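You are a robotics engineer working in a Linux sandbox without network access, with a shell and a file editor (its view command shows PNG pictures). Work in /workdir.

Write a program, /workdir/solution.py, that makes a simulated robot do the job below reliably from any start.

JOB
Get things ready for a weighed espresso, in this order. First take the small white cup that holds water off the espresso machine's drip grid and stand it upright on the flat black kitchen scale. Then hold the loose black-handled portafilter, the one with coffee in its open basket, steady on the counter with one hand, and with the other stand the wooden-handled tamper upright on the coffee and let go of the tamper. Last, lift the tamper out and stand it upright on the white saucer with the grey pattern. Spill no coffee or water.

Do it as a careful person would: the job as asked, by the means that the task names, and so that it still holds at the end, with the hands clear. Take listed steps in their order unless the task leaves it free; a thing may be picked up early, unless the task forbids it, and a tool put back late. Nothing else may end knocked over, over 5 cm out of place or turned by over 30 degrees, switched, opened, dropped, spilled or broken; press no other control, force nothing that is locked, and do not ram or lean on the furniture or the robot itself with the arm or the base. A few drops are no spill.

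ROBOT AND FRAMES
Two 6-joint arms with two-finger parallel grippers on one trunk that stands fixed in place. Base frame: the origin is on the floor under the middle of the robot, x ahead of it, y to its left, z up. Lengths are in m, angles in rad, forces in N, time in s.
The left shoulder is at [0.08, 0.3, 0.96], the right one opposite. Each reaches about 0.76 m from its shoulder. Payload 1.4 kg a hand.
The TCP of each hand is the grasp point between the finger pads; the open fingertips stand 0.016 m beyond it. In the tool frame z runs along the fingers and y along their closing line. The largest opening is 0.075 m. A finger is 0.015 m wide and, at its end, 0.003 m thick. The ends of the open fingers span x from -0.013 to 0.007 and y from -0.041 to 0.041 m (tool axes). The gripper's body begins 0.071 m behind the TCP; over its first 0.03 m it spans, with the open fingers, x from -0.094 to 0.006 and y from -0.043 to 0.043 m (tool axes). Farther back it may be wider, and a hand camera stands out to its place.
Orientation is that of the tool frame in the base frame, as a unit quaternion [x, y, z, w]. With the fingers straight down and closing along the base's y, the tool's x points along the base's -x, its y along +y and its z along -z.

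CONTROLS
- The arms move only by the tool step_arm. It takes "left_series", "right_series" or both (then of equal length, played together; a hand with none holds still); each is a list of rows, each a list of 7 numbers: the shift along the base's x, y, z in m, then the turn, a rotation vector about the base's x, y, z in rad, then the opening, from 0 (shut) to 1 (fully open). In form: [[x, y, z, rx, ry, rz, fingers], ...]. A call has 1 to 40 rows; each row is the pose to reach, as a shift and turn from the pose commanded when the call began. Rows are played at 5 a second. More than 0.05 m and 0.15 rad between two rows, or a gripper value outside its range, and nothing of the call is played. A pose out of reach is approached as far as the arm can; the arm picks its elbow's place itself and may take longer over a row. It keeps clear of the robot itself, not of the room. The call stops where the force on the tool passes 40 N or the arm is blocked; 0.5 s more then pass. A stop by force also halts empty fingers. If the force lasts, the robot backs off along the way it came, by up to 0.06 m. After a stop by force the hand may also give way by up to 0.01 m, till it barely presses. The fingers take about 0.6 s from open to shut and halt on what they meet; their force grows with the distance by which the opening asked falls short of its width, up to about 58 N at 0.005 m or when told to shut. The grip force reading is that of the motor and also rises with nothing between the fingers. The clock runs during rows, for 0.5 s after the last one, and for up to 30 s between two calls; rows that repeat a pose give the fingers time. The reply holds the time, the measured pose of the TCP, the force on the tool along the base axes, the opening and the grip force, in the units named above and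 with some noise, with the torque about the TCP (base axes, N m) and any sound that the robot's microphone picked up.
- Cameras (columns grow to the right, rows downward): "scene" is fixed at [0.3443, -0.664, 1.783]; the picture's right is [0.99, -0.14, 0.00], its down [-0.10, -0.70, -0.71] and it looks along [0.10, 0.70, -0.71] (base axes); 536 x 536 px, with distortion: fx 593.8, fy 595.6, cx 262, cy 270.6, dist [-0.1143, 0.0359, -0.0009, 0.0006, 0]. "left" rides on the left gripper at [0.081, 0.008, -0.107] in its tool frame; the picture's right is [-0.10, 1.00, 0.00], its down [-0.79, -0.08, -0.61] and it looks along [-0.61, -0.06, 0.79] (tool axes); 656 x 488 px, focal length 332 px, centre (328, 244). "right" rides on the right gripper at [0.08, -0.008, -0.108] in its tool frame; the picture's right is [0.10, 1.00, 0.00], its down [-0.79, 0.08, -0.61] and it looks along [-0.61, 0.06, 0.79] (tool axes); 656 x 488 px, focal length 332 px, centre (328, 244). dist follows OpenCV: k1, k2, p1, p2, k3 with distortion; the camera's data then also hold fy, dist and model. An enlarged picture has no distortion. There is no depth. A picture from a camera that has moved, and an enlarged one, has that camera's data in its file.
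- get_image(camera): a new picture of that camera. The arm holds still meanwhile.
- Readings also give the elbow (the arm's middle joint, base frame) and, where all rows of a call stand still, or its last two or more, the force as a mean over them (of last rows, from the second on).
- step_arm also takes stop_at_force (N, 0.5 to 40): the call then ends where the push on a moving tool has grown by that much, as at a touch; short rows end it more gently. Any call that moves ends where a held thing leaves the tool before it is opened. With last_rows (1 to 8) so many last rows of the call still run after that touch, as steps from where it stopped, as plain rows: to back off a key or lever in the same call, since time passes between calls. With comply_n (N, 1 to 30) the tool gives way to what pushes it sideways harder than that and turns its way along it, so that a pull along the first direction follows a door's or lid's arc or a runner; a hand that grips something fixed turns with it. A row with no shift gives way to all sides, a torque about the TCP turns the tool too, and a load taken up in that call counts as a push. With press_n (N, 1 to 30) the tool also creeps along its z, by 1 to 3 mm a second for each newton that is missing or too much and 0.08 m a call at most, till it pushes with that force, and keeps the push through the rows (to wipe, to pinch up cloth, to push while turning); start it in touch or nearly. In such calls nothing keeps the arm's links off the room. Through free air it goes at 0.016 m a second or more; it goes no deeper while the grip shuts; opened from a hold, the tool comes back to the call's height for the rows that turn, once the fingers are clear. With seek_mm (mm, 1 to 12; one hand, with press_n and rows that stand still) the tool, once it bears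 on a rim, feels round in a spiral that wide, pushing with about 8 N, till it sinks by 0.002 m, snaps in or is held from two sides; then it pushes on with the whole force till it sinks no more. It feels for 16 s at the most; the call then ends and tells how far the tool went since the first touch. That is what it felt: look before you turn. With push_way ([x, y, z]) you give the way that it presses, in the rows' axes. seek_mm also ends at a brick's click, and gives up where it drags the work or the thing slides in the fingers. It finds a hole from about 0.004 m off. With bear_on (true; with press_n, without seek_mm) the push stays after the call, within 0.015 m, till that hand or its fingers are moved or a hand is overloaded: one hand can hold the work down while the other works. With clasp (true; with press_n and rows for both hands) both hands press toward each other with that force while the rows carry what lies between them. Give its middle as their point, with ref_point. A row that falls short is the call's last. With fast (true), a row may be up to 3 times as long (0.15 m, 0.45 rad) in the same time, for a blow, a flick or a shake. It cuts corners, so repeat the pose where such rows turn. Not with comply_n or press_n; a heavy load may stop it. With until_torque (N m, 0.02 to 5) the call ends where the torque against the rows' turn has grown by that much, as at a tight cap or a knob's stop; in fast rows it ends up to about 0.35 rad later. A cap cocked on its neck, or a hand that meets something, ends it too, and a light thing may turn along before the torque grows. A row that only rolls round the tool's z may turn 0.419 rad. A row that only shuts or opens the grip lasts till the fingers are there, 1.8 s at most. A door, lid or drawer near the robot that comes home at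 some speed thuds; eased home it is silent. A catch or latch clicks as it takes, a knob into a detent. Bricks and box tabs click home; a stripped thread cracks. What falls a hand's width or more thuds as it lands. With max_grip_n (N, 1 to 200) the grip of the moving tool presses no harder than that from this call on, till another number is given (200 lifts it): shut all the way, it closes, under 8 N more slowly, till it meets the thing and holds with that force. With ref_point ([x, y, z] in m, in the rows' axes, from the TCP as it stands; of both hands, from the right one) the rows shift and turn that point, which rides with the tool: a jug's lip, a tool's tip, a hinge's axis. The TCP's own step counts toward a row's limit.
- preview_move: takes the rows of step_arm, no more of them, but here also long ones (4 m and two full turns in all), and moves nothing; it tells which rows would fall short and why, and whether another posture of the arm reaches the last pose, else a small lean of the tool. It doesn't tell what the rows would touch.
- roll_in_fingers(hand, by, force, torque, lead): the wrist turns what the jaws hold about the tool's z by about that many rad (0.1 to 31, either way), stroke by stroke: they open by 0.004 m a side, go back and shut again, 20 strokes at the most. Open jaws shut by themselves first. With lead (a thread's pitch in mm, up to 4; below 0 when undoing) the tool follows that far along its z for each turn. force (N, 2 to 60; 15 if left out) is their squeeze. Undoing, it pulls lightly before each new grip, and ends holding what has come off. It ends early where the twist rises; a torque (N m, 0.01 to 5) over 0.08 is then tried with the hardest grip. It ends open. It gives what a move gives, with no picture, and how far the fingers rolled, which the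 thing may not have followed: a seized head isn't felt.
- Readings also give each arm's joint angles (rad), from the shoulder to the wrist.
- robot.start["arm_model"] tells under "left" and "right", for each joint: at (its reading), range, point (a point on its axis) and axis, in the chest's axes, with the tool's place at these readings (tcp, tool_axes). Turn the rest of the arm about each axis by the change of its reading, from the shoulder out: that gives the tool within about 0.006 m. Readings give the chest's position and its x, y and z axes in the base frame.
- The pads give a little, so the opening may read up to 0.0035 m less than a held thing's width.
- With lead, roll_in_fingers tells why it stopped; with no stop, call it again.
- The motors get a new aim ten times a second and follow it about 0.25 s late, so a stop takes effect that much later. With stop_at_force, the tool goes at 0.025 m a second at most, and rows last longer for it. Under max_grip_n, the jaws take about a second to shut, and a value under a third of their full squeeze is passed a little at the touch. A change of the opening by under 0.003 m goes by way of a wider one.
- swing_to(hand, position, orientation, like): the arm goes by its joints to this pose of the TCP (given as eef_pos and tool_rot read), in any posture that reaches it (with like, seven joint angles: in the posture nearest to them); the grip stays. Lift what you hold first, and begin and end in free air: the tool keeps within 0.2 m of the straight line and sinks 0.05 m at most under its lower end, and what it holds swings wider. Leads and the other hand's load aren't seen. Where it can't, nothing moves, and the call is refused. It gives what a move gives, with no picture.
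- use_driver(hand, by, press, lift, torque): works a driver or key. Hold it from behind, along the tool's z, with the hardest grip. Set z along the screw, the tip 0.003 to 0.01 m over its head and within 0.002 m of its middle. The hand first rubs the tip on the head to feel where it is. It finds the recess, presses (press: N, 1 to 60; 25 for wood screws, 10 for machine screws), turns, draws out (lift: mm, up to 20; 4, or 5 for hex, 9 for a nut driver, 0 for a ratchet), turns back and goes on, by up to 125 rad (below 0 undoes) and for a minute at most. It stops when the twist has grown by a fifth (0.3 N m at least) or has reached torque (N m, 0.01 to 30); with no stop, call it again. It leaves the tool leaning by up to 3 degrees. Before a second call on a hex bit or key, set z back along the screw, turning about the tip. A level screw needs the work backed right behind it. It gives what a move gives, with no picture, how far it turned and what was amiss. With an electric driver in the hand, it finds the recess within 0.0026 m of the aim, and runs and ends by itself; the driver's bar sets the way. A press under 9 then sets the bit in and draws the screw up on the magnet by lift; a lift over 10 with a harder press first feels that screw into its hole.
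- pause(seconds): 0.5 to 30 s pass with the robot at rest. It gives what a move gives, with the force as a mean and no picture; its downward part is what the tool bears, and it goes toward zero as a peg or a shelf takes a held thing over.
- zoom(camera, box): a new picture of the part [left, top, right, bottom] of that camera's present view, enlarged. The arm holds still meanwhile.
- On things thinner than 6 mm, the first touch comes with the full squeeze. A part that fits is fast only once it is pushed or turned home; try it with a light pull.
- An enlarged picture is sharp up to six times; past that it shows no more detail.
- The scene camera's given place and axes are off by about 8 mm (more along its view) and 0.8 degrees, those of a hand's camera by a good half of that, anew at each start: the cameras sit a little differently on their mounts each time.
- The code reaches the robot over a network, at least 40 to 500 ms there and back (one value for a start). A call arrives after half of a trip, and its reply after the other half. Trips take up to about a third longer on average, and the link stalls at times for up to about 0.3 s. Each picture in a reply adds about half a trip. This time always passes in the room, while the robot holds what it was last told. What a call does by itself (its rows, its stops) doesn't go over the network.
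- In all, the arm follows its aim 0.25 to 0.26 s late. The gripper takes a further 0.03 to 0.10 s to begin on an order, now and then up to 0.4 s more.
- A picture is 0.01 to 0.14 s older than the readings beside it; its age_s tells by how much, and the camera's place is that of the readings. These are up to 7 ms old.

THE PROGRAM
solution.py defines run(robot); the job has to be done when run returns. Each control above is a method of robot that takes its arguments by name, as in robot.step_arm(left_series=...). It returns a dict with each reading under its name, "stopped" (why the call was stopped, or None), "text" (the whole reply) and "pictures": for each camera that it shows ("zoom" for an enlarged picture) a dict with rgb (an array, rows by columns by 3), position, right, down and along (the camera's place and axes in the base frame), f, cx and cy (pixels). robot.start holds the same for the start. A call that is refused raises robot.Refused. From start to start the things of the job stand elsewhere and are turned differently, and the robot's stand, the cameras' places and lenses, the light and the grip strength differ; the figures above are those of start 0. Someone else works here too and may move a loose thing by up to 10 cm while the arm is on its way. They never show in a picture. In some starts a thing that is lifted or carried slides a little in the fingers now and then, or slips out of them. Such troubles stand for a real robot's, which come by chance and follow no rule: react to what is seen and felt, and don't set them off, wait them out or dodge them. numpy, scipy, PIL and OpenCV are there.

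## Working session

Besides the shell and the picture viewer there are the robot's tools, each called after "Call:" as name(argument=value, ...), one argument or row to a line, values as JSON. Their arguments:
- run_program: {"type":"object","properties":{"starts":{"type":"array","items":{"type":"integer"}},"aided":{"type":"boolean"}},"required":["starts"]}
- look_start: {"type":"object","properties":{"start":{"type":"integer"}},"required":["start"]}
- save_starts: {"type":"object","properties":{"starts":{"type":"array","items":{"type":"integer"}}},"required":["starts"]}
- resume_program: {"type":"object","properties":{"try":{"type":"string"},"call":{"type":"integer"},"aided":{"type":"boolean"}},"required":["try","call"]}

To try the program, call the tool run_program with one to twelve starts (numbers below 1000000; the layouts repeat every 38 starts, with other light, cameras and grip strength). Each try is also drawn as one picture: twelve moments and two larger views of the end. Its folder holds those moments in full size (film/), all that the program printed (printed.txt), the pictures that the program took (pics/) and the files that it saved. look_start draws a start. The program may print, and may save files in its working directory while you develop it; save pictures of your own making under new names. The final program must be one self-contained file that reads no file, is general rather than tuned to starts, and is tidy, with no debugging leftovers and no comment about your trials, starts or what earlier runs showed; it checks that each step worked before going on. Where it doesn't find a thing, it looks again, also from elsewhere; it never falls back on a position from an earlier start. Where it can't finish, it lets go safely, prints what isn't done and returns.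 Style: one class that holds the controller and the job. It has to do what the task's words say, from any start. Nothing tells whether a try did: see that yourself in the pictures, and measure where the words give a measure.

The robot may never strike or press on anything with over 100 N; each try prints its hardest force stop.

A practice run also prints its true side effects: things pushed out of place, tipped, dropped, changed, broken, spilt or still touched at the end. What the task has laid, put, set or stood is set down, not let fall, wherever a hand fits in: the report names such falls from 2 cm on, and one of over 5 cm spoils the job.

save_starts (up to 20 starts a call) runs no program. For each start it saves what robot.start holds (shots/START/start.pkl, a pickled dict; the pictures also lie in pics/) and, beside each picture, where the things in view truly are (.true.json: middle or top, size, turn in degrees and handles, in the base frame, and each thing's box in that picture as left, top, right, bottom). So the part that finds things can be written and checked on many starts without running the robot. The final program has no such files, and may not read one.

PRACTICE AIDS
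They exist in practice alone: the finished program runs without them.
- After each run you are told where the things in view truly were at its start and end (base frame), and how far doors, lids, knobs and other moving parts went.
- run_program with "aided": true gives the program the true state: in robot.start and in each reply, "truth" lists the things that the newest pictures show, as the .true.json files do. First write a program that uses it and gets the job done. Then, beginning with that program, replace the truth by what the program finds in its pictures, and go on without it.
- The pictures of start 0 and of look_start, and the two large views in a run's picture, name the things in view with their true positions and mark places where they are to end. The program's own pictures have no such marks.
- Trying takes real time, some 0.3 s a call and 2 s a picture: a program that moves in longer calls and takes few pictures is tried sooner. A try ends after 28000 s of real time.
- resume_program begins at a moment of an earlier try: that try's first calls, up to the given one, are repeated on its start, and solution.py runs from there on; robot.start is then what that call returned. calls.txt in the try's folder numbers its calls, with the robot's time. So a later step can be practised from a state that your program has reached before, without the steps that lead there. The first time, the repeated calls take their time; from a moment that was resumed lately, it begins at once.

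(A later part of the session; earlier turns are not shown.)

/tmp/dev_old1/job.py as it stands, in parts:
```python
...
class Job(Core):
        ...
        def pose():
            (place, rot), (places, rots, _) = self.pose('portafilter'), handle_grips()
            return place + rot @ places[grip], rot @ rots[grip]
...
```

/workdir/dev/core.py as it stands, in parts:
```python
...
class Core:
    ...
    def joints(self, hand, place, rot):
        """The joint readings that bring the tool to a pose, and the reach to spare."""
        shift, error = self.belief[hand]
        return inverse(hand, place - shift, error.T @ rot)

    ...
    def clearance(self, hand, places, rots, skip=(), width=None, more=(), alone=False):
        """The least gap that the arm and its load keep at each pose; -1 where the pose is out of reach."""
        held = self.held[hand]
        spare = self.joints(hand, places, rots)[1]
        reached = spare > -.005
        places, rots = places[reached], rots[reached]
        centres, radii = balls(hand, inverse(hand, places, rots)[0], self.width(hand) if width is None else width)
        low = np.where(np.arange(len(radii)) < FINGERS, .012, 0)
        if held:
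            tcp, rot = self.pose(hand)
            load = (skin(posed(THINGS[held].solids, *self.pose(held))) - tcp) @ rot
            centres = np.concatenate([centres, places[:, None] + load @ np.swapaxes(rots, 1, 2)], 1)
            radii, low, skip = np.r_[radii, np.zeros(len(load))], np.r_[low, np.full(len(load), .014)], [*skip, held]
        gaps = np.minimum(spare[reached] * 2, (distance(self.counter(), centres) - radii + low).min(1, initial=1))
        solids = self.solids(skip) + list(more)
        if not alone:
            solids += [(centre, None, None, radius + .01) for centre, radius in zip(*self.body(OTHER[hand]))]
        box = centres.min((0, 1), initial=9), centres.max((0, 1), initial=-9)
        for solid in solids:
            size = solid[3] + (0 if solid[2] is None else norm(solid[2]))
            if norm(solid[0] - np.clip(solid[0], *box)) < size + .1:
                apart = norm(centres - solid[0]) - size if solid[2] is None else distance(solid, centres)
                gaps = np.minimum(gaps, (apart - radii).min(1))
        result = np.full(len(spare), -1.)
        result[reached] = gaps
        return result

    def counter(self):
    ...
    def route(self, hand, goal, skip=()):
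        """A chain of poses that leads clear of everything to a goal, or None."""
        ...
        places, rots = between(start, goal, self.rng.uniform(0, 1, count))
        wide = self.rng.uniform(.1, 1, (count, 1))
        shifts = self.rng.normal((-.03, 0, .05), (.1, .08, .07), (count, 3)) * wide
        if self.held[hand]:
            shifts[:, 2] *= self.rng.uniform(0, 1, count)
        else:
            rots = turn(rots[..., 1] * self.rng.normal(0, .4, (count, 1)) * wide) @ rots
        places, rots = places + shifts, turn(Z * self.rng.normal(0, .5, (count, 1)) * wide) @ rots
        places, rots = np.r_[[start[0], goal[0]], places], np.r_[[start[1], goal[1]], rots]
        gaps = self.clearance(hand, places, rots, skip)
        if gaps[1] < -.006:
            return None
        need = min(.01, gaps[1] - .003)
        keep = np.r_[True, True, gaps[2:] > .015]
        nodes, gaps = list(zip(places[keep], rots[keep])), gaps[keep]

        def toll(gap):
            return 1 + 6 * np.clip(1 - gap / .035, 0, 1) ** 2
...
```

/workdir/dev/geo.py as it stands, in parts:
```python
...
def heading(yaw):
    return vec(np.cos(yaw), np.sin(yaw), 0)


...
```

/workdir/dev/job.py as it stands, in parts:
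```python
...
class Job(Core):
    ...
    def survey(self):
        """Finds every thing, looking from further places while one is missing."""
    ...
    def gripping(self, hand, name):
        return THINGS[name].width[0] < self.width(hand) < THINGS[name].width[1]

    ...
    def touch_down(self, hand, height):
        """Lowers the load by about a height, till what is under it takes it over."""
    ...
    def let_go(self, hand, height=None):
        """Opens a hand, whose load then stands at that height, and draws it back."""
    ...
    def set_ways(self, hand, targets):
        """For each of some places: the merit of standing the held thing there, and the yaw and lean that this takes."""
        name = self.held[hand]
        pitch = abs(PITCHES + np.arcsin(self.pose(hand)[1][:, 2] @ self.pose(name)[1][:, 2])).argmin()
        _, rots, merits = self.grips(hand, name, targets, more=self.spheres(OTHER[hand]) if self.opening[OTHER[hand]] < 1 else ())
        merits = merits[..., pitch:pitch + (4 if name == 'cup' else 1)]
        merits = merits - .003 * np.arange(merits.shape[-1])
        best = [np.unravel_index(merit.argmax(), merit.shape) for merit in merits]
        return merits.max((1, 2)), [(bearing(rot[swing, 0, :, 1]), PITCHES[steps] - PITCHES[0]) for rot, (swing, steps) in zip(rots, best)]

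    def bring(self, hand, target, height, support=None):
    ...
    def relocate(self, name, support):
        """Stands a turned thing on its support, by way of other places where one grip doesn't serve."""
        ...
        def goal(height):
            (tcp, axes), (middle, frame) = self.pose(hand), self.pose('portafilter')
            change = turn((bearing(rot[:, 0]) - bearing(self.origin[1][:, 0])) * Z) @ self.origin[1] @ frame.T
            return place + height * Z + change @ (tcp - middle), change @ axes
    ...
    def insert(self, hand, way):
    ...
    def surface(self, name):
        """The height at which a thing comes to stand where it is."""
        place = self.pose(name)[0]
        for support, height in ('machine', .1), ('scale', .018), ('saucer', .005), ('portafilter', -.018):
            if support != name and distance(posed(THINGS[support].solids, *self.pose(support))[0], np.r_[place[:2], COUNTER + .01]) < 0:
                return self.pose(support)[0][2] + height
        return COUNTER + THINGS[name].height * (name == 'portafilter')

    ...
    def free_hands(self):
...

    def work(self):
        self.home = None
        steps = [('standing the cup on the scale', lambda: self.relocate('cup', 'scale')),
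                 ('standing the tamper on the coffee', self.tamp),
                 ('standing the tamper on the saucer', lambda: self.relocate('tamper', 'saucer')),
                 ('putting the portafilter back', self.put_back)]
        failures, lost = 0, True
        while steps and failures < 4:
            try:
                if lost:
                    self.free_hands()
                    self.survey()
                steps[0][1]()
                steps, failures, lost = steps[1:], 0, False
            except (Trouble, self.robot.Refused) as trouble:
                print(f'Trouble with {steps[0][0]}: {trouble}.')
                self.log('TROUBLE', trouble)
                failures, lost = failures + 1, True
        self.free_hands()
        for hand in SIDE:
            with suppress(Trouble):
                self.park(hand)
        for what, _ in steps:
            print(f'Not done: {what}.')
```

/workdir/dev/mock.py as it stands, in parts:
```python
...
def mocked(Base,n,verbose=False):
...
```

```bash
cd /workdir/dev && cat debug.py mock.py main_aided.py truth.py offline.py rec.py; cat /tmp/m1.py; cat /workdir/mont.py; python3 /tmp/m1.py 0 2>&1 | tail -20
```

```text
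"Logging wrapper for development."
import pickle, time, os, traceback
from core import *
np.set_printoptions(precision=4,suppress=True,linewidth=200)
class Tap:
    def __init__(s,robot,owner): s.r=robot; s.start=robot.start; s.Refused=robot.Refused; s.o=owner; s.T={}; s.n=0; s.moves=[(None,{k:v for k,v in robot.start.items() if k not in('pictures','text','truth')})]; s.take(robot.start)
    def take(s,r):
        for t in r.get('truth') or []:
            if t['name'] in('portafilter','espresso cup') and t['centre'][2]>1.11+.15*(t['name'][0]=='e'): continue
            s.T[t['name']]=t
        return r
    def __getattr__(s,k):
        def call(**a):
            r=s.take(getattr(s.r,k)(**a)); s.n+=1
            if k=='step_arm':
                s.moves.append((a,{x:v for x,v in r.items() if x not in('pictures','text','truth')}))
                h='left' if 'left_series' in a else 'right'; rows=a[h+'_series']
                ex={x:r[x] for x in r if ' ' in x and 'joint angles' not in x and 'chest' not in x and 'joints allow' not in x and 'mean force' not in x and 'stops so' not in x}
                s.o.log('   #%d t%.1f %s n%d d'%(s.n,r['time'],h[0],len(rows)),np.round(np.array(rows[-1][:3])*1e3,1),'p',r[h+'_eef_pos'],'F',r[h+'_contact_force'],'w',r[h+'_gripper_width'],r[h+'_grasp_force'],{x:a[x] for x in a if 'series' not in x} or '',r['stopped'] or '',ex or '')
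            return r
        return call
def debugged(Base):
  class Dbg(Base):
    def __init__(s,robot):
        s.logf=open('log.txt','w'); s.k=0; s.t0=time.time(); s.tap=Tap(robot,s); os.makedirs('fits',exist_ok=True); s.recs=[]
        super().__init__(s.tap)
        if s.tap.T: s.tap.start_pan=s.tap.T['kitchen scale pan']['top']
    def log(s,*a): print(*a,file=s.logf,flush=True)
    def true(s,n):
        T=s.tap.T
        try:
            if n=='portafilter': t=T['left portafilter']; return np.array(t['top'])+(0,0,.018),(t['yaw']-90)*DEG
            if n=='cup': t=T['espresso cup']; return np.r_[np.array(t['centre'][:2])-.0105*heading(t['yaw']*DEG)[:2],t['foot_top_z'][0]],t['yaw']*DEG
            if n=='machine': return np.array(s.tap.start_pan)+(.305,-.21,-.018),0
            t=T[{'scale':'kitchen scale'}.get(n,n)]; return np.r_[t['centre'][:2],t['foot_top_z'][0]],0
        except KeyError: return None,0
    def view(s,camera,picture=None):
        v=super().view(camera,picture); v.call=s.tap.n; return v
    def note(s,v,name,matches,best):
        s.k+=1
        s.log('  see %d (#%d) %s %s'%(s.k,v.call,v.camera,name),' '.join('[q%.2f v%.2f]'%(f.quality,f.share) for f in matches),
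              *( ['d',np.round((best.place-s.pose(name)[0])*1e3,1),'r',np.round(rotvec(best.rot@s.pose(name)[1].T)/DEG,1),'sd',np.round(np.sqrt(np.diag(best.cov))[:3]*1e3,1)] if best and name in s.belief else [best.place] if best else []))
        cv2.imwrite('fits/%03d_%s_%s.jpg'%(s.k,v.camera,name),draw(v,[best])[...,::-1])
        s.recs.append(dict(k=s.k,call=v.call,camera=v.camera,name=name,eye=v.eye,axes=v.axes,focus=v.focus,centre=v.centre,dist=v.dist,rgb=v.rgb,free=v.free>0,true=s.true(name) if s.tap.T else None,
             found=best and (best.place,best.rot,best.quality),prior=s.pose(name) if name in s.belief else None))
    def learn(s,v,name,found):
        super().learn(v,name,found); e=np.r_[s.belief[v.camera][0],rotvec(s.belief[v.camera][1])]; t=s.true(name)[0] if s.tap.T else None
        s.log('     ->',s.pose(name)[0],'' if t is None else 'err %s'%np.round((s.pose(name)[0]-t)*1e3,1),'tilt',np.round(np.cross(Z,s.pose(name)[1][:,2])@s.pose(name)[1]/DEG,1)[:2],'cam b',np.round(e[:3]*1e3,1),'w',np.round(e[3:]/DEG,1))
    def save(s):
        pickle.dump(s.tap.moves,open('moves.pkl','wb'))
        if os.path.exists('/workdir/dev/KEEP'): pickle.dump(s.recs,open('rec.pkl','wb'))
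        s.log('real %.0f s, calls %d'%(time.time()-s.t0,s.tap.n))
    def seed(s):
        "the rough places from the truth, for experiments"
        s.tap.start_pan=s.tap.T['kitchen scale pan']['top']
        for n in THINGS:
            p,y=s.true(n)
            if p is None and n=='cup': p,y=s.true('machine')[0]+(-.0095,.1774,.1),-98*DEG
            s.put(n,p,turn(y*Z),.004)
    def show(s,tag=''):
        s.log('**',tag,*['%s %s y%d t%s'%(t['name'],t['centre'],t['yaw'],t.get('tilt')) for t in s.tap.T.values() if t['name'] in('espresso cup','tamper','portafilter')])
  return Dbg
def draw(view,fits,img=None,zoom=1):
    im=np.ascontiguousarray((255*(view.rgb/255.)**.7).astype(np.uint8)) if img is None else img
    if zoom!=1: im=cv2.resize(im,None,fx=zoom,fy=zoom,interpolation=cv2.INTER_CUBIC)
    for f in fits:
        if f:
            for (a,b),g in zip((f.dbg[0]+.5)*zoom-.5,f.dbg[1]): cv2.circle(im,(int(round(a*8)),int(round(b*8))),7,(0,255,0) if g else (255,0,0),-1,cv2.LINE_AA,3)
    return im
"A kinematic stand-in for the robot, to check planning only."
from debug import *
from truth import layout
class Fake:
    Refused=ValueError
    def __init__(s,n):
        s.start=pickle.load(open(f'/workdir/shots/{n}/start.pkl','rb')); s.r={k:v for k,v in s.start.items() if k!='pictures'}; s.n=0; s.rows=0
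    def step_arm(s,**a):
        h='left' if 'left_series' in a else 'right'; rows=np.array(a[h+'_series']); row=rows[-1]; s.n+=1; s.rows+=len(rows)
        d=np.diff(np.r_[np.zeros((1,7)),rows],axis=0); assert len(rows)<=40 and norm(d[:,:3]).max()<=.05 and norm(d[:,3:6]).max()<=.15,(norm(d[:,:3]).max(),norm(d[:,3:6]).max())
        if not hasattr(s,'cmd'): s.cmd={k:(np.array(s.r[k+'_eef_pos']),Rotation.from_quat(s.r[k+'_tool_rot']).as_matrix()) for k in SIDE}
        p,R=s.cmd[h]; p,R=s.cmd[h]=p+row[:3],turn(row[3:6])@R
        q=inverse(h,p,R)[0]; q0=inverse(h,np.array(s.r[h+'_eef_pos']),Rotation.from_quat(s.r[h+'_tool_rot']).as_matrix())[0]
        q=q-s.job.lag[h]; p,R,_=forward(h,q)
        s.r.update({h+'_eef_pos':p,h+'_tool_rot':Rotation.from_matrix(R).as_quat(),h+'_joint angles':np.insert(q,2,0),h+'_gripper_width':row[6]*OPENING,'stopped':None})
        return dict(s.r)
    def pause(s,seconds): return dict(s.r)
def mocked(Base,n,verbose=False):
    class M(Base):
        def log(s,*a):
            s.lines.append(' '.join(map(str,a)))
            if verbose: print(*a)
        def show(s,*a): pass
        def view(s,camera,picture=None): return SimpleNamespace(camera=camera)
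        def look(s,*a,**k): return True
        def survey(s):
            for h in SIDE: s.park(h)
        def fingers(s,hand,width,force=200):
            s.opening[hand]=width/OPENING
            if width==0:
                name=min(('cup','tamper','portafilter'),key=lambda n:min(distance(x,s.pose(hand)[0]) for x in posed(THINGS[n].solids,*s.pose(n))))
                s.opening[hand]=np.mean(THINGS[name].width)/OPENING
            s.send(hand,[[0]*6+[s.opening[hand]]])
        def touch_down(s,hand,height): s.move(hand,s.pose(hand)[0]-height*Z,within=.0005); return True
    f=Fake(n); M.lines=[]; b=M(f); f.job=b; W=layout(n)
    for name,p,y in (('cup',W['cup'],-98*DEG),('tamper',W['tamper'],0),('saucer',W['saucer'],0),('scale',W['scale']-.018*Z,0),('portafilter',W['basket'],W['yaw']),('machine',W['o']+(.783,.07,.905),0)):
        b.put(name,p,turn(y*Z),.003)
    return b
import sys; sys.path.insert(0,'/workdir/dev')
from debug import *
from job import Job
def run(robot):
    b=debugged(Job)(robot)
    try: b.work()
    except Exception: b.log(traceback.format_exc()); print('EXC')
    b.save()
import json,numpy as np
def layout(i):
    T={}
    for c in ['scene','left','right']:
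        for t in json.load(open(f'/workdir/shots/{i}/pics/000_{c}.true.json'))['things']: T.setdefault(t['name'],t)
    return from_truth(T)
def from_truth(T):
    o=np.array(T['kitchen scale pan']['top'])-[.478,.28,.923]
    return dict(o=o,cup=o+[.7735,.2474,1.005],scale=o+[.46,.28,.923],tamper=np.r_[T['tamper']['centre'][:2],.905],saucer=np.r_[T['saucer']['centre'][:2],.905],
      basket=np.r_[T['left portafilter']['top'][:2],.973],yaw=np.radians(T['left portafilter']['yaw']-90))
"Runs look() again on recorded views."
from rec import *
from truth import layout
import sys; sys.path.insert(0,'/workdir')
from mont import mont
class Stub(Core):
    def __init__(s,start,seed=0):
        s.rng=np.random.default_rng(seed); s.belief={'machine':(layout(start%38)['o']+(.783,.07,.905),np.eye(3))}; s.held=dict.fromkeys(SIDE)
        s.slot = {name: slice(6 * i, 6 * i + 6) for i, name in enumerate([*CAMERAS, *THINGS])}; s.cov=np.eye(len(s.slot)*6)*1e-8
    def body(s,hand): return np.full((1,3),9.),np.array([.01])
    def log(s,*a): pass
    def note(s,v,name,matches,best): s.matches,s.best=matches,best
    def learn(s,v,name,found): s.found=found
    def again(s,r,sd=.005,noise=0,about=False,prior=None):
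        p,R=prior or r['prior']; n=r['name']; v=r['v']; v.pivot=v.eye; s.found=s.best=None
        s.belief[n]=p+s.rng.normal(0,noise,3),R; s.cov[s.slot[n],s.slot[n]]=np.diag(vec(sd,sd,sd,.03,.03,THINGS[n].twist)**2)
        return s.look(v,n,about)
from debug import *
import pickle
def load(run):
    out=[]
    for r in pickle.load(open(f'/workdir/runs/{run}/rec.pkl','rb')):
        v=make_view(dict(rgb=r['rgb'],position=r['eye'],right=r['axes'][0],down=r['axes'][1],along=r['axes'][2],f=r['focus'][0],fy=r['focus'][1],cx=r['centre'][0]+.5,cy=r['centre'][1]+.5,dist=r['dist']))
        v.free=r['free'].astype(np.float32); v.camera=r['camera']; r['v']=v; out.append(r)
    return out
def crop(v,f,P,half=110,zoom=3,dots=True):
    im=draw(v,[f] if dots else [],zoom=zoom); u,w=(project(v,P)*zoom).astype(int); h=half*zoom
    u=min(max(u,0),im.shape[1]); w=min(max(w,0),im.shape[0]); im=np.pad(im,((h,h),(h,h),(0,0))); return im[w:w+2*h,u:u+2*h]
import sys,io,contextlib; sys.path.insert(0,'/workdir/dev')
from mock import *
from job import *
for n in map(int,sys.argv[1:]):
    b=mocked(Job,n); t=time.time(); o=io.StringIO()
    with contextlib.redirect_stdout(o): b.work()
    print(n,'FAIL' if 'Not done' in o.getvalue() else 'OK','%.0fs'%(time.time()-t),b.robot.n,'calls',b.robot.rows,'rows'); print('    '+' | '.join(l for l in b.lines if not l.startswith(('miss','bring','take')))[:900],flush=True)
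import sys
from PIL import Image
def mont(files,out,cols=3,scale=1.0):
    ims=[Image.open(f).convert('RGB') if isinstance(f,str) else Image.fromarray(f) for f in files]
    w=int(max(i.width for i in ims)*scale); h=int(max(i.height for i in ims)*scale)
    rows=(len(ims)+cols-1)//cols
    W=Image.new('RGB',(w*cols,h*rows))
    for k,im in enumerate(ims):
        if scale!=1: im=im.resize((int(im.width*scale),int(im.height*scale)),Image.LANCZOS)
        W.paste(im,(k%cols*w,k//cols*h))
    W.save(out)
if __name__=='__main__':
    mont(sys.argv[4:],sys.argv[1],int(sys.argv[2]),float(sys.argv[3]))
0 FAIL 2s 20 calls 136 rows
    TROUBLE the right arm finds no clear way | TROUBLE the right arm finds no clear way | TROUBLE the right arm finds no clear way | TROUBLE the right arm finds no clear way
```

```bash
cd /workdir/dev && cat > /tmp/m2.py <<'E'
import sys; sys.path.insert(0,'/workdir/dev')
from mock import *
from job import *
b=mocked(Job,0)
for hand in SIDE:
    p,R=vec(.06, .3 * SIDE[hand], 1.13) + .25 * heading(0), aim(0, 60*DEG)
    print(hand,b.clearance(hand,p[None],R[None]), b.clearance(hand,*[x[None] for x in b.pose(hand)]), b.joints(hand,p,R), b.joints(hand,*b.pose(hand)))
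    print(b.route(hand,(p,R)))
E
python3 /tmp/m2.py
```

```text
left [0.0253] [0.0078] (array([-0.    , -0.2289,  1.4376,  1.4094,  1.5708,  0.    ]), np.float64(0.012663423109988714)) (array([-0.0013,  0.0804,  1.5243,  1.4968,  1.5787, -0.0035]), np.float64(0.003918047888056097))
[(array([0.3138, 0.3018, 1.033 ]), array([[-0.9992,  0.0018,  0.04  ],
       [ 0.0022,  1.    ,  0.008 ],
       [-0.04  ,  0.008 , -0.9992]])), (array([0.2961, 0.3129, 1.0504]), array([[-0.9517,  0.0215,  0.3062],
       [ 0.0222,  0.9998, -0.0012],
       [-0.3062,  0.0057, -0.952 ]])), (array([0.31, 0.3 , 1.13]), array([[-0.866,  0.   ,  0.5  ],
       [ 0.   ,  1.   ,  0.   ],
       [-0.5  ,  0.   , -0.866]]))]
right [0.0253] [0.0014] (array([ 0.    , -0.2289,  1.4376,  1.4094,  1.5708, -0.    ]), np.float64(0.012663423109988714)) (array([-0.6331,  0.0236,  1.5845,  1.5292,  1.5801, -0.6271]), np.float64(0.0006832171418810651))
[(array([ 0.2363, -0.4633,  1.0346]), array([[-1.    ,  0.006 , -0.002 ],
       [ 0.006 ,  0.9999, -0.01  ],
       [ 0.002 , -0.01  , -0.9999]])), (array([ 0.2814, -0.3811,  1.0536]), array([[-0.8796, -0.1898,  0.4361],
       [-0.1732,  0.9818,  0.0781],
       [-0.443 , -0.0068, -0.8965]])), (array([ 0.31, -0.3 ,  1.13]), array([[-0.866,  0.   ,  0.5  ],
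       [ 0.   ,  1.   ,  0.   ],
       [-0.5  ,  0.   , -0.866]]))]
```

```bash
cd /workdir/dev && cat > /tmp/m2.py <<'E'
import sys; sys.path.insert(0,'/workdir/dev')
from mock import *
from job import *
b=mocked(Job,0,True); b.home=None
try:
    b.free_hands()
    for hand in SIDE: print(hand,b.pose(hand)[0],b.clearance(hand,*[x[None] for x in b.pose(hand)]),b.joints(hand,*b.pose(hand)))
    b.survey()
    b.relocate('cup','scale')
except Trouble: traceback.print_exc()
E
python3 /tmp/m2.py
```

```text
left [0.3138 0.3018 1.033 ] [0.0078] (array([-0.0013,  0.0804,  1.5243,  1.4968,  1.5787, -0.0035]), np.float64(0.003918047888056097))
right [ 0.2364 -0.4628  1.0896] [-1.] (array([-0.6313,  0.0933,  1.2801,  1.7639,  1.5801, -0.6253]), np.float64(-0.02278861966760395))Traceback (most recent call last):
  File "/tmp/m2.py", line 8, in <module>
    b.survey()
    ~~~~~~~~^^
  File "/workdir/dev/mock.py", line 27, in survey
    for h in SIDE: s.park(h)
                   ~~~~~~^^^
  File "/workdir/dev/core.py", line 398, in park
    self.travel(hand, vec(.06, .3 * SIDE[hand], 1.13) + .25 * heading(yaw), aim(yaw, pitch))
    ~~~~~~~~~~~^^^^^^^^^^^^^^^^^^^^^^^^^^^^^^^^^^^^^^^^^^^^^^^^^^^^^^^^^^^^^^^^^^^^^^^^^^^^^
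  File "/workdir/dev/core.py", line 391, in travel
    self.follow(hand, self.way(hand, (place, rot)), .022)
                      ~~~~~~~~^^^^^^^^^^^^^^^^^^^^
  File "/workdir/dev/core.py", line 386, in way
    raise Trouble(f'the {hand} arm finds no clear way')
core.Trouble: the right arm finds no clear way
```

```bash
cd /workdir/dev && python3 - <<'E'
import re
s=open('core.py').read()
s=s.replace("""        places, rots = np.r_[[start[0], goal[0]], places], np.r_[[start[1], goal[1]], rots]
""","""        exits = [(place + step, rot) for place, rot in (start, goal) for step in (-.06 * rot[:, 2], .05 * Z)]
        places, rots = map(np.array, zip(start, goal, *exits, *zip(places, rots)))
""")
s=s.replace("""        result = np.full(len(spare), -1.)
        result[reached] = gaps
        return result
""","""        spare[reached] = gaps
        return spare
""")
s=s.replace("""        spare = self.joints(hand, places, rots)[1]
        reached = spare > -.005
""","""        spare = 2 * self.joints(hand, places, rots)[1]
        reached = spare > -.012
""")
s=s.replace("np.minimum(spare[reached] * 2, (distance","np.minimum(spare[reached], (distance")
s=s.replace("The least gap that the arm and its load keep at each pose; -1 where the pose is out of reach.","The least gap that the arm and its load keep at each pose; the end of the arm's reach counts as a wall.")
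open('core.py','w').write(s)
s=open('job.py').read()
a=s.index("            name = self.held[hand]\n            for _ in range(12):"); b=s.index("    def work(self):")
s=s[:a]+"""            name = self.held[hand]
            if name and self.gripping(hand, name):
                self.touch_down(hand, self.pose(name)[0][2] - self.surface(name))
            if self.opening[hand] < 1:
                with suppress(Trouble):
                    self.let_go(hand, name and self.surface(name))

"""+s[b:]
open('job.py','w').write(s)
E
timeout 550 python3 /tmp/m1.py 0 10 5 17 33 1
```

```text
0 OK 25s 88 calls 729 rows
    plan cup left [0.726 0.25  1.005] 0.0141 pitch 7 | plan cup left None 0.0141 pitch 27 | hold -1.000 | turn right grip 90 to [0.52  0.    0.973] -65 shift 0.006 hold 0.018 1 | hold 0.018 right 83 | plan tamper left None 0.0176 pitch 47 | plan tamper left None 0.0242 pitch 42 | back 1 (np.float64(0.006923462179431532), 'right', np.int64(178))
10 OK 19s 63 calls 512 rows
    plan cup left [0.726 0.25  1.005] 0.0141 pitch 7 | plan cup left None 0.0141 pitch 27 | hold 0.024 | hold 0.024 right 395 | plan tamper left None 0.0236 pitch 42 | plan tamper left None 0.0241 pitch 32
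5 OK 43s 76 calls 630 rows
    plan cup left [0.726 0.17  1.005] 0.0113 pitch 5 | plan cup left None 0.0113 pitch 25 | hold 0.024 | hold 0.024 right 395 | plan tamper left None 0.0239 pitch 35 | plan tamper left [0.498 0.    0.905] 0.0244 pitch 35 | plan tamper right None 0.0244 pitch 52
17 FAIL 65s 74 calls 575 rows
    plan cup right [ 0.726 -0.35   1.005] 0.0141 pitch 7 | plan cup right None 0.0141 pitch 27 | hold -0.687 | turn right grip 26 to [ 0.38  -0.16   0.973] 65 shift 0.019 hold 0.025 1 | TROUBLE the right arm finds no clear way | hold -0.687 | turn right grip 26 to [ 0.38  -0.16   0.973] 65 shift 0.019 hold 0.025 1 | TROUBLE the right arm finds no clear way | hold -0.687 | turn right grip 26 to [ 0.38  -0.16   0.973] 65 shift 0.019 hold 0.025 1 | TROUBLE the right arm finds no clear way | hold -0.687 | turn right grip 26 to [ 0.38  -0.16   0.973] 65 shift 0.019 hold 0.025 1 | TROUBLE the right arm finds no clear way
33 OK 101s 124 calls 1092 rows
    plan cup left [ 0.443 -0.05   0.905] 0.0010 pitch -5 | TROUBLE the left arm finds no clear way | plan cup left [ 0.408 -0.1    0.905] 0.0169 pitch -2 | TROUBLE the left arm finds no clear way | plan cup left [ 0.408 -0.1    0.905] 0.0169 pitch -2 | plan cup left None 0.0191 pitch 37 | hold -1.000 | turn right grip 44 to [ 0.485 -0.08   0.973] 65 shift 0.009 hold 0.013 1 | hold 0.013 left 36 | plan tamper left [0.408 0.    0.905] 0.0222 pitch 52 | plan tamper right None 0.0222 pitch 42 | plan tamper right None 0.0242 pitch 52 | back 0 (np.float64(0.009372101691812648), 'right', np.int64(44))
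1 OK 31s 64 calls 554 rows
    plan cup right [0.393 0.15  0.905] 0.0093 pitch -2 | plan cup left None 0.0191 pitch 35 | hold 0.008 | hold 0.008 left 109 | plan tamper right None 0.0078 pitch 52 | plan tamper right None 0.0246 pitch 52
```

```bash
cd /workdir && cat solution.py && ls dev/KEEP
```

```text
import sys; sys.path.insert(0,'/workdir/dev')
from debug import *
from job import Job
def run(robot):
    b=debugged(Job)(robot)
    try: b.work()
    except Exception: b.log(traceback.format_exc()); print('EXC')
    b.save()
dev/KEEP
```

Call:
run_program(
  starts=[10],
  aided=true,
)

```text
start 10: the program ran to its end; ended at 387 s after 157 calls; force stops 0; side effects: none; picture: runs/018_start10/film.png
truly, at the start (base frame, m): espresso cup middle [0.772, 0.237, 1.032], turned -98.0 degrees; kitchen scale pan top [0.478, 0.28, 0.923], turned -90.0 degrees; portafilter middle [0.444, -0.001, 0.938], turned -98.0 degrees; tamper middle [0.406, 0.141, 0.948], turned -79.0 degrees; left portafilter top [0.514, -0.011, 0.955], turned -98.0 degrees; saucer middle [0.531, -0.151, 0.913], turned -163.0 degrees; kitchen scale tare button middle [0.374, 0.225, 0.924], slid to -0.0 (shut 0.0, open 0.002); kitchen scale middle [0.46, 0.28, 0.914], turned -90.0 degrees; steel milk jug middle [0.598, -0.43, 0.96], turned -95.0 degrees; dosing cup middle [0.6, -0.58, 0.935], turned -90.0 degrees; dry rag middle [0.668, 0.131, 0.917], its own corners [[0.611, 0.19, 0.908], [0.607, 0.18, 0.914], [0.591, 0.169, 0.915], [0.612, 0.189, 0.924]], 29% lying open
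truly, at the end (base frame, m): espresso cup middle [0.493, 0.276, 0.95], turned -48.0 degrees; kitchen scale pan top [0.478, 0.28, 0.923], turned -90.0 degrees; portafilter middle [0.444, -0.001, 0.938], turned -98.0 degrees; tamper middle [0.537, -0.151, 0.953], turned -125.0 degrees; left portafilter top [0.514, -0.011, 0.955], turned -98.0 degrees; saucer middle [0.531, -0.151, 0.913], turned -162.0 degrees; kitchen scale tare button middle [0.374, 0.225, 0.924], slid to -0.0 (shut 0.0, open 0.002); kitchen scale middle [0.46, 0.28, 0.914], turned -90.0 degrees; steel milk jug middle [0.598, -0.43, 0.96], turned -95.0 degrees
truly, parts that move: kitchen scale tare button slides from 0 (shut) to 2 (open) mm: -0 at the start, -0 to -0 on the way, -0 at the end; hot water spout turns from -24 (shut) to 24 (open) degrees: 0 at the start, 0 to 0 on the way, 0 at the end; left brew lever turns from -28 (shut) to 28 (open) degrees: -28 at the start, -28 to -28 on the way, -28 at the end; right brew lever turns from -28 (shut) to 28 (open) degrees: -28 at the start, -28 to -28 on the way, -28 at the end; boiler down key slides from 0 (shut) to 1 (open) mm: -0 at the start, -0 to -0 on the way, -0 at the end; boiler up key slides from 0 (shut) to 1 (open) mm: -0 at the start, -0 to -0 on the way, -0 at the end; boiler set key slides from 0 (shut) to 1 (open) mm: -0 at the start, -0 to -0 on the way, -0 at the end; left temperature up key slides from 0 (shut) to 1 (open) mm: -0 at the start, -0 to -0 on the way, -0 at the end
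Trouble with standing the tamper on the coffee: the tamper is not where it was.
Trouble with standing the tamper on the saucer: the tamper is not to be seen.
```

```bash
cd /workdir && ls runs/ | tail -3 && grep -v '^   #' runs/018_start10/log.txt | grep -v '^     ->' | grep -v '^  see' | cut -c1-220
```

```text
017_start0
017_start14
018_start10
plan cup left [0.3948 0.45   0.905 ] 0.0190 pitch 5
take cup left (np.int64(4), np.int64(6)) 0.0229
take cup left (np.int64(5), np.int64(7)) 0.0193
take cup left (np.int64(5), np.int64(7)) 0.0194
miss [ 2.0106 -2.8523 55.5305]
miss [ 0.1476  0.0149 30.8155]
miss [-3.5752  1.9739 -0.6652]
** taken espresso cup [0.778, 0.235, 1.032] y-80 t0 portafilter [0.444, -0.001, 0.938] y-98 t2 tamper [0.406, 0.141, 0.948] y-79 t0
** lifted espresso cup [0.763, 0.237, 1.044] y-79 t2 portafilter [0.444, -0.001, 0.938] y-98 t2 tamper [0.406, 0.141, 0.948] y-79 t0
bring [84.1321  0.    ] 0.0229
** down 0.0087 of 0.0143 espresso cup [0.396, 0.439, 0.932] y-81 t4 portafilter [0.444, -0.001, 0.938] y-98 t2 tamper [0.406, 0.141, 0.948] y-79 t0
** down espresso cup [0.396, 0.439, 0.932] y-81 t4 portafilter [0.444, -0.001, 0.938] y-98 t2 tamper [0.406, 0.141, 0.948] y-79 t0
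** stood espresso cup [0.397, 0.442, 0.932] y-81 t0 portafilter [0.444, -0.001, 0.938] y-98 t2 tamper [0.406, 0.141, 0.948] y-79 t0
plan cup left None 0.0190 pitch 37
take cup left (np.int64(1), np.int64(19)) 0.0233
   MOVED cup [-0.0129 -0.017   0.008   0.0139  0.0584  0.0811]
take cup left (np.int64(1), np.int64(19)) 0.0233
   MOVED machine [-0.0488 -0.046   0.0125 -0.0255  0.0196 -0.0893]
miss [ 2.726   2.6262 58.5308]
miss [ 1.1404  2.1306 29.5494]
miss [ 2.4183 -0.1558  0.1429]
** taken espresso cup [0.396, 0.441, 0.932] y-81 t0 portafilter [0.444, -0.001, 0.938] y-98 t2 tamper [0.406, 0.141, 0.948] y-79 t0
** lifted espresso cup [0.381, 0.448, 0.944] y-81 t1 portafilter [0.444, -0.001, 0.938] y-98 t2 tamper [0.406, 0.141, 0.948] y-79 t0
bring [87.3479  0.    ] 0.0190
** down 0.0067 of 0.0122 espresso cup [0.493, 0.276, 0.951] y-48 t2 portafilter [0.444, -0.001, 0.938] y-98 t2 tamper [0.406, 0.141, 0.948] y-79 t0
** down espresso cup [0.493, 0.276, 0.951] y-48 t2 portafilter [0.444, -0.001, 0.938] y-98 t2 tamper [0.406, 0.141, 0.948] y-79 t0
** stood espresso cup [0.493, 0.276, 0.95] y-48 t0 portafilter [0.444, -0.001, 0.938] y-98 t2 tamper [0.406, 0.141, 0.948] y-79 t0
hold 0.016
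hold 0.016 left 393
plan tamper right [ 0.3963 -0.15    0.905 ] 0.0246 pitch 52
take tamper right (np.int64(5), np.int64(25)) 0.0296
take tamper right (np.int64(5), np.int64(25)) 0.0296
TROUBLE the tamper is not where it was
   MOVED machine [ 0.0318  0.0372  0.002  -0.0033  0.0088  0.057 ]
   MOVED tamper [ 0.0995  0.0024  0.0055  0.0198 -0.0034 -0.0161]
hold 0.024
hold 0.024 right 285
plan tamper left None 0.0243 pitch 40
take portafilter right (np.int64(0),) 0.0250
take portafilter right (np.int64(0),) 0.0250
miss [ 0.5132 -1.1655 60.4424]
miss [-4.5719  2.0185 29.1297]
miss [-0.0733  0.4425  0.2323]
** taken espresso cup [0.493, 0.276, 0.95] y-48 t0 portafilter [0.444, -0.001, 0.938] y-98 t2 tamper [0.504, 0.136, 0.948] y-81 t0
take tamper left (np.int64(5), np.int64(20)) 0.0292
take tamper left (np.int64(5), np.int64(20)) 0.0292
miss [ 1.8528 -3.7002 59.4841]
miss [-1.0024 -1.5212 28.7682]
miss [ 0.4092 -1.5111 -0.1092]
** taken espresso cup [0.493, 0.276, 0.95] y-48 t0 portafilter [0.444, -0.001, 0.938] y-98 t2 tamper [0.505, 0.137, 0.948] y-81 t0
** lifted espresso cup [0.493, 0.276, 0.95] y-48 t0 portafilter [0.444, -0.001, 0.938] y-98 t2 tamper [0.505, 0.137, 0.979] y-80 t0
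bring [40.5188  0.    ] 0.0227
** over [ 4.8696 -1.603  16.9859] espresso cup [0.493, 0.276, 0.95] y-48 t0 portafilter [0.444, -0.001, 0.938] y-98 t2 tamper [0.507, -0.013, 1.027] y-110 t3
** over [-0.3513 -0.3002 10.7177] espresso cup [0.493, 0.276, 0.95] y-48 t0 portafilter [0.444, -0.001, 0.938] y-98 t2 tamper [0.511, -0.017, 1.021] y-110 t2
** over [-0.3146 -0.2085  5.9378] espresso cup [0.493, 0.276, 0.95] y-48 t0 portafilter [0.444, -0.001, 0.938] y-98 t2 tamper [0.511, -0.017, 1.016] y-110 t2
** in [0.1455 1.8213 5.2571] espresso cup [0.493, 0.276, 0.95] y-48 t0 portafilter [0.444, -0.001, 0.938] y-98 t2 tamper [0.511, -0.017, 1.016] y-110 t2
** in [-2.2786  2.5965  4.0973] espresso cup [0.493, 0.276, 0.95] y-48 t0 portafilter [0.444, -0.001, 0.938] y-98 t2 tamper [0.513, -0.018, 1.016] y-110 t2
** in [-6.747   4.5393  0.6866] espresso cup [0.493, 0.276, 0.95] y-48 t0 portafilter [0.444, -0.001, 0.939] y-98 t2 tamper [0.518, -0.022, 1.015] y-110 t2
** down espresso cup [0.493, 0.276, 0.95] y-48 t0 portafilter [0.444, -0.001, 0.939] y-98 t2 tamper [0.519, -0.022, 1.015] y-110 t2
** stood espresso cup [0.493, 0.276, 0.95] y-48 t0 portafilter [0.444, -0.001, 0.939] y-98 t2 tamper [0.519, -0.022, 1.015] y-110 t2
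plan tamper left None 0.0204 pitch 22
take tamper left (np.int64(2), np.int64(13)) 0.0246
TROUBLE the tamper is not to be seen
** stood espresso cup [0.493, 0.276, 0.95] y-48 t0 portafilter [0.444, -0.001, 0.938] y-98 t2 tamper [0.518, -0.022, 1.016] y-110 t2
   MOVED tamper [-0.006  -0.016   0.01    0.0326  0.0223  0.0722]
   MOVED tamper [-0.0014  0.0253  0.0208 -0.01    0.0249 -0.2103]
   MOVED tamper [-0.0062  0.0076  0.0137 -0.0172  0.0256 -0.0947]
plan tamper right None 0.0249 pitch 47
take tamper right (np.int64(5), np.int64(23)) 0.0298
take tamper right (np.int64(5), np.int64(23)) 0.0298
miss [-2.0467 -0.3734 58.9852]
miss [ 1.6367 -2.39   29.3768]
miss [ 0.9085 -0.7071  0.1185]
** taken espresso cup [0.493, 0.276, 0.95] y-48 t0 portafilter [0.444, -0.001, 0.938] y-98 t2 tamper [0.518, -0.021, 1.016] y-110 t2
** lifted espresso cup [0.493, 0.276, 0.95] y-48 t0 portafilter [0.444, -0.001, 0.938] y-98 t2 tamper [0.522, -0.02, 1.047] y-110 t1
bring [107.0566   0.    ] 0.0249
** down 0.0109 of 0.0155 espresso cup [0.493, 0.276, 0.95] y-48 t0 portafilter [0.444, -0.001, 0.938] y-98 t2 tamper [0.536, -0.151, 0.953] y-125 t0
** down espresso cup [0.493, 0.276, 0.95] y-48 t0 portafilter [0.444, -0.001, 0.938] y-98 t2 tamper [0.537, -0.151, 0.953] y-125 t0
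** stood espresso cup [0.493, 0.276, 0.95] y-48 t0 portafilter [0.444, -0.001, 0.938] y-98 t2 tamper [0.537, -0.151, 0.953] y-125 t0
real 736 s, calls 157
```

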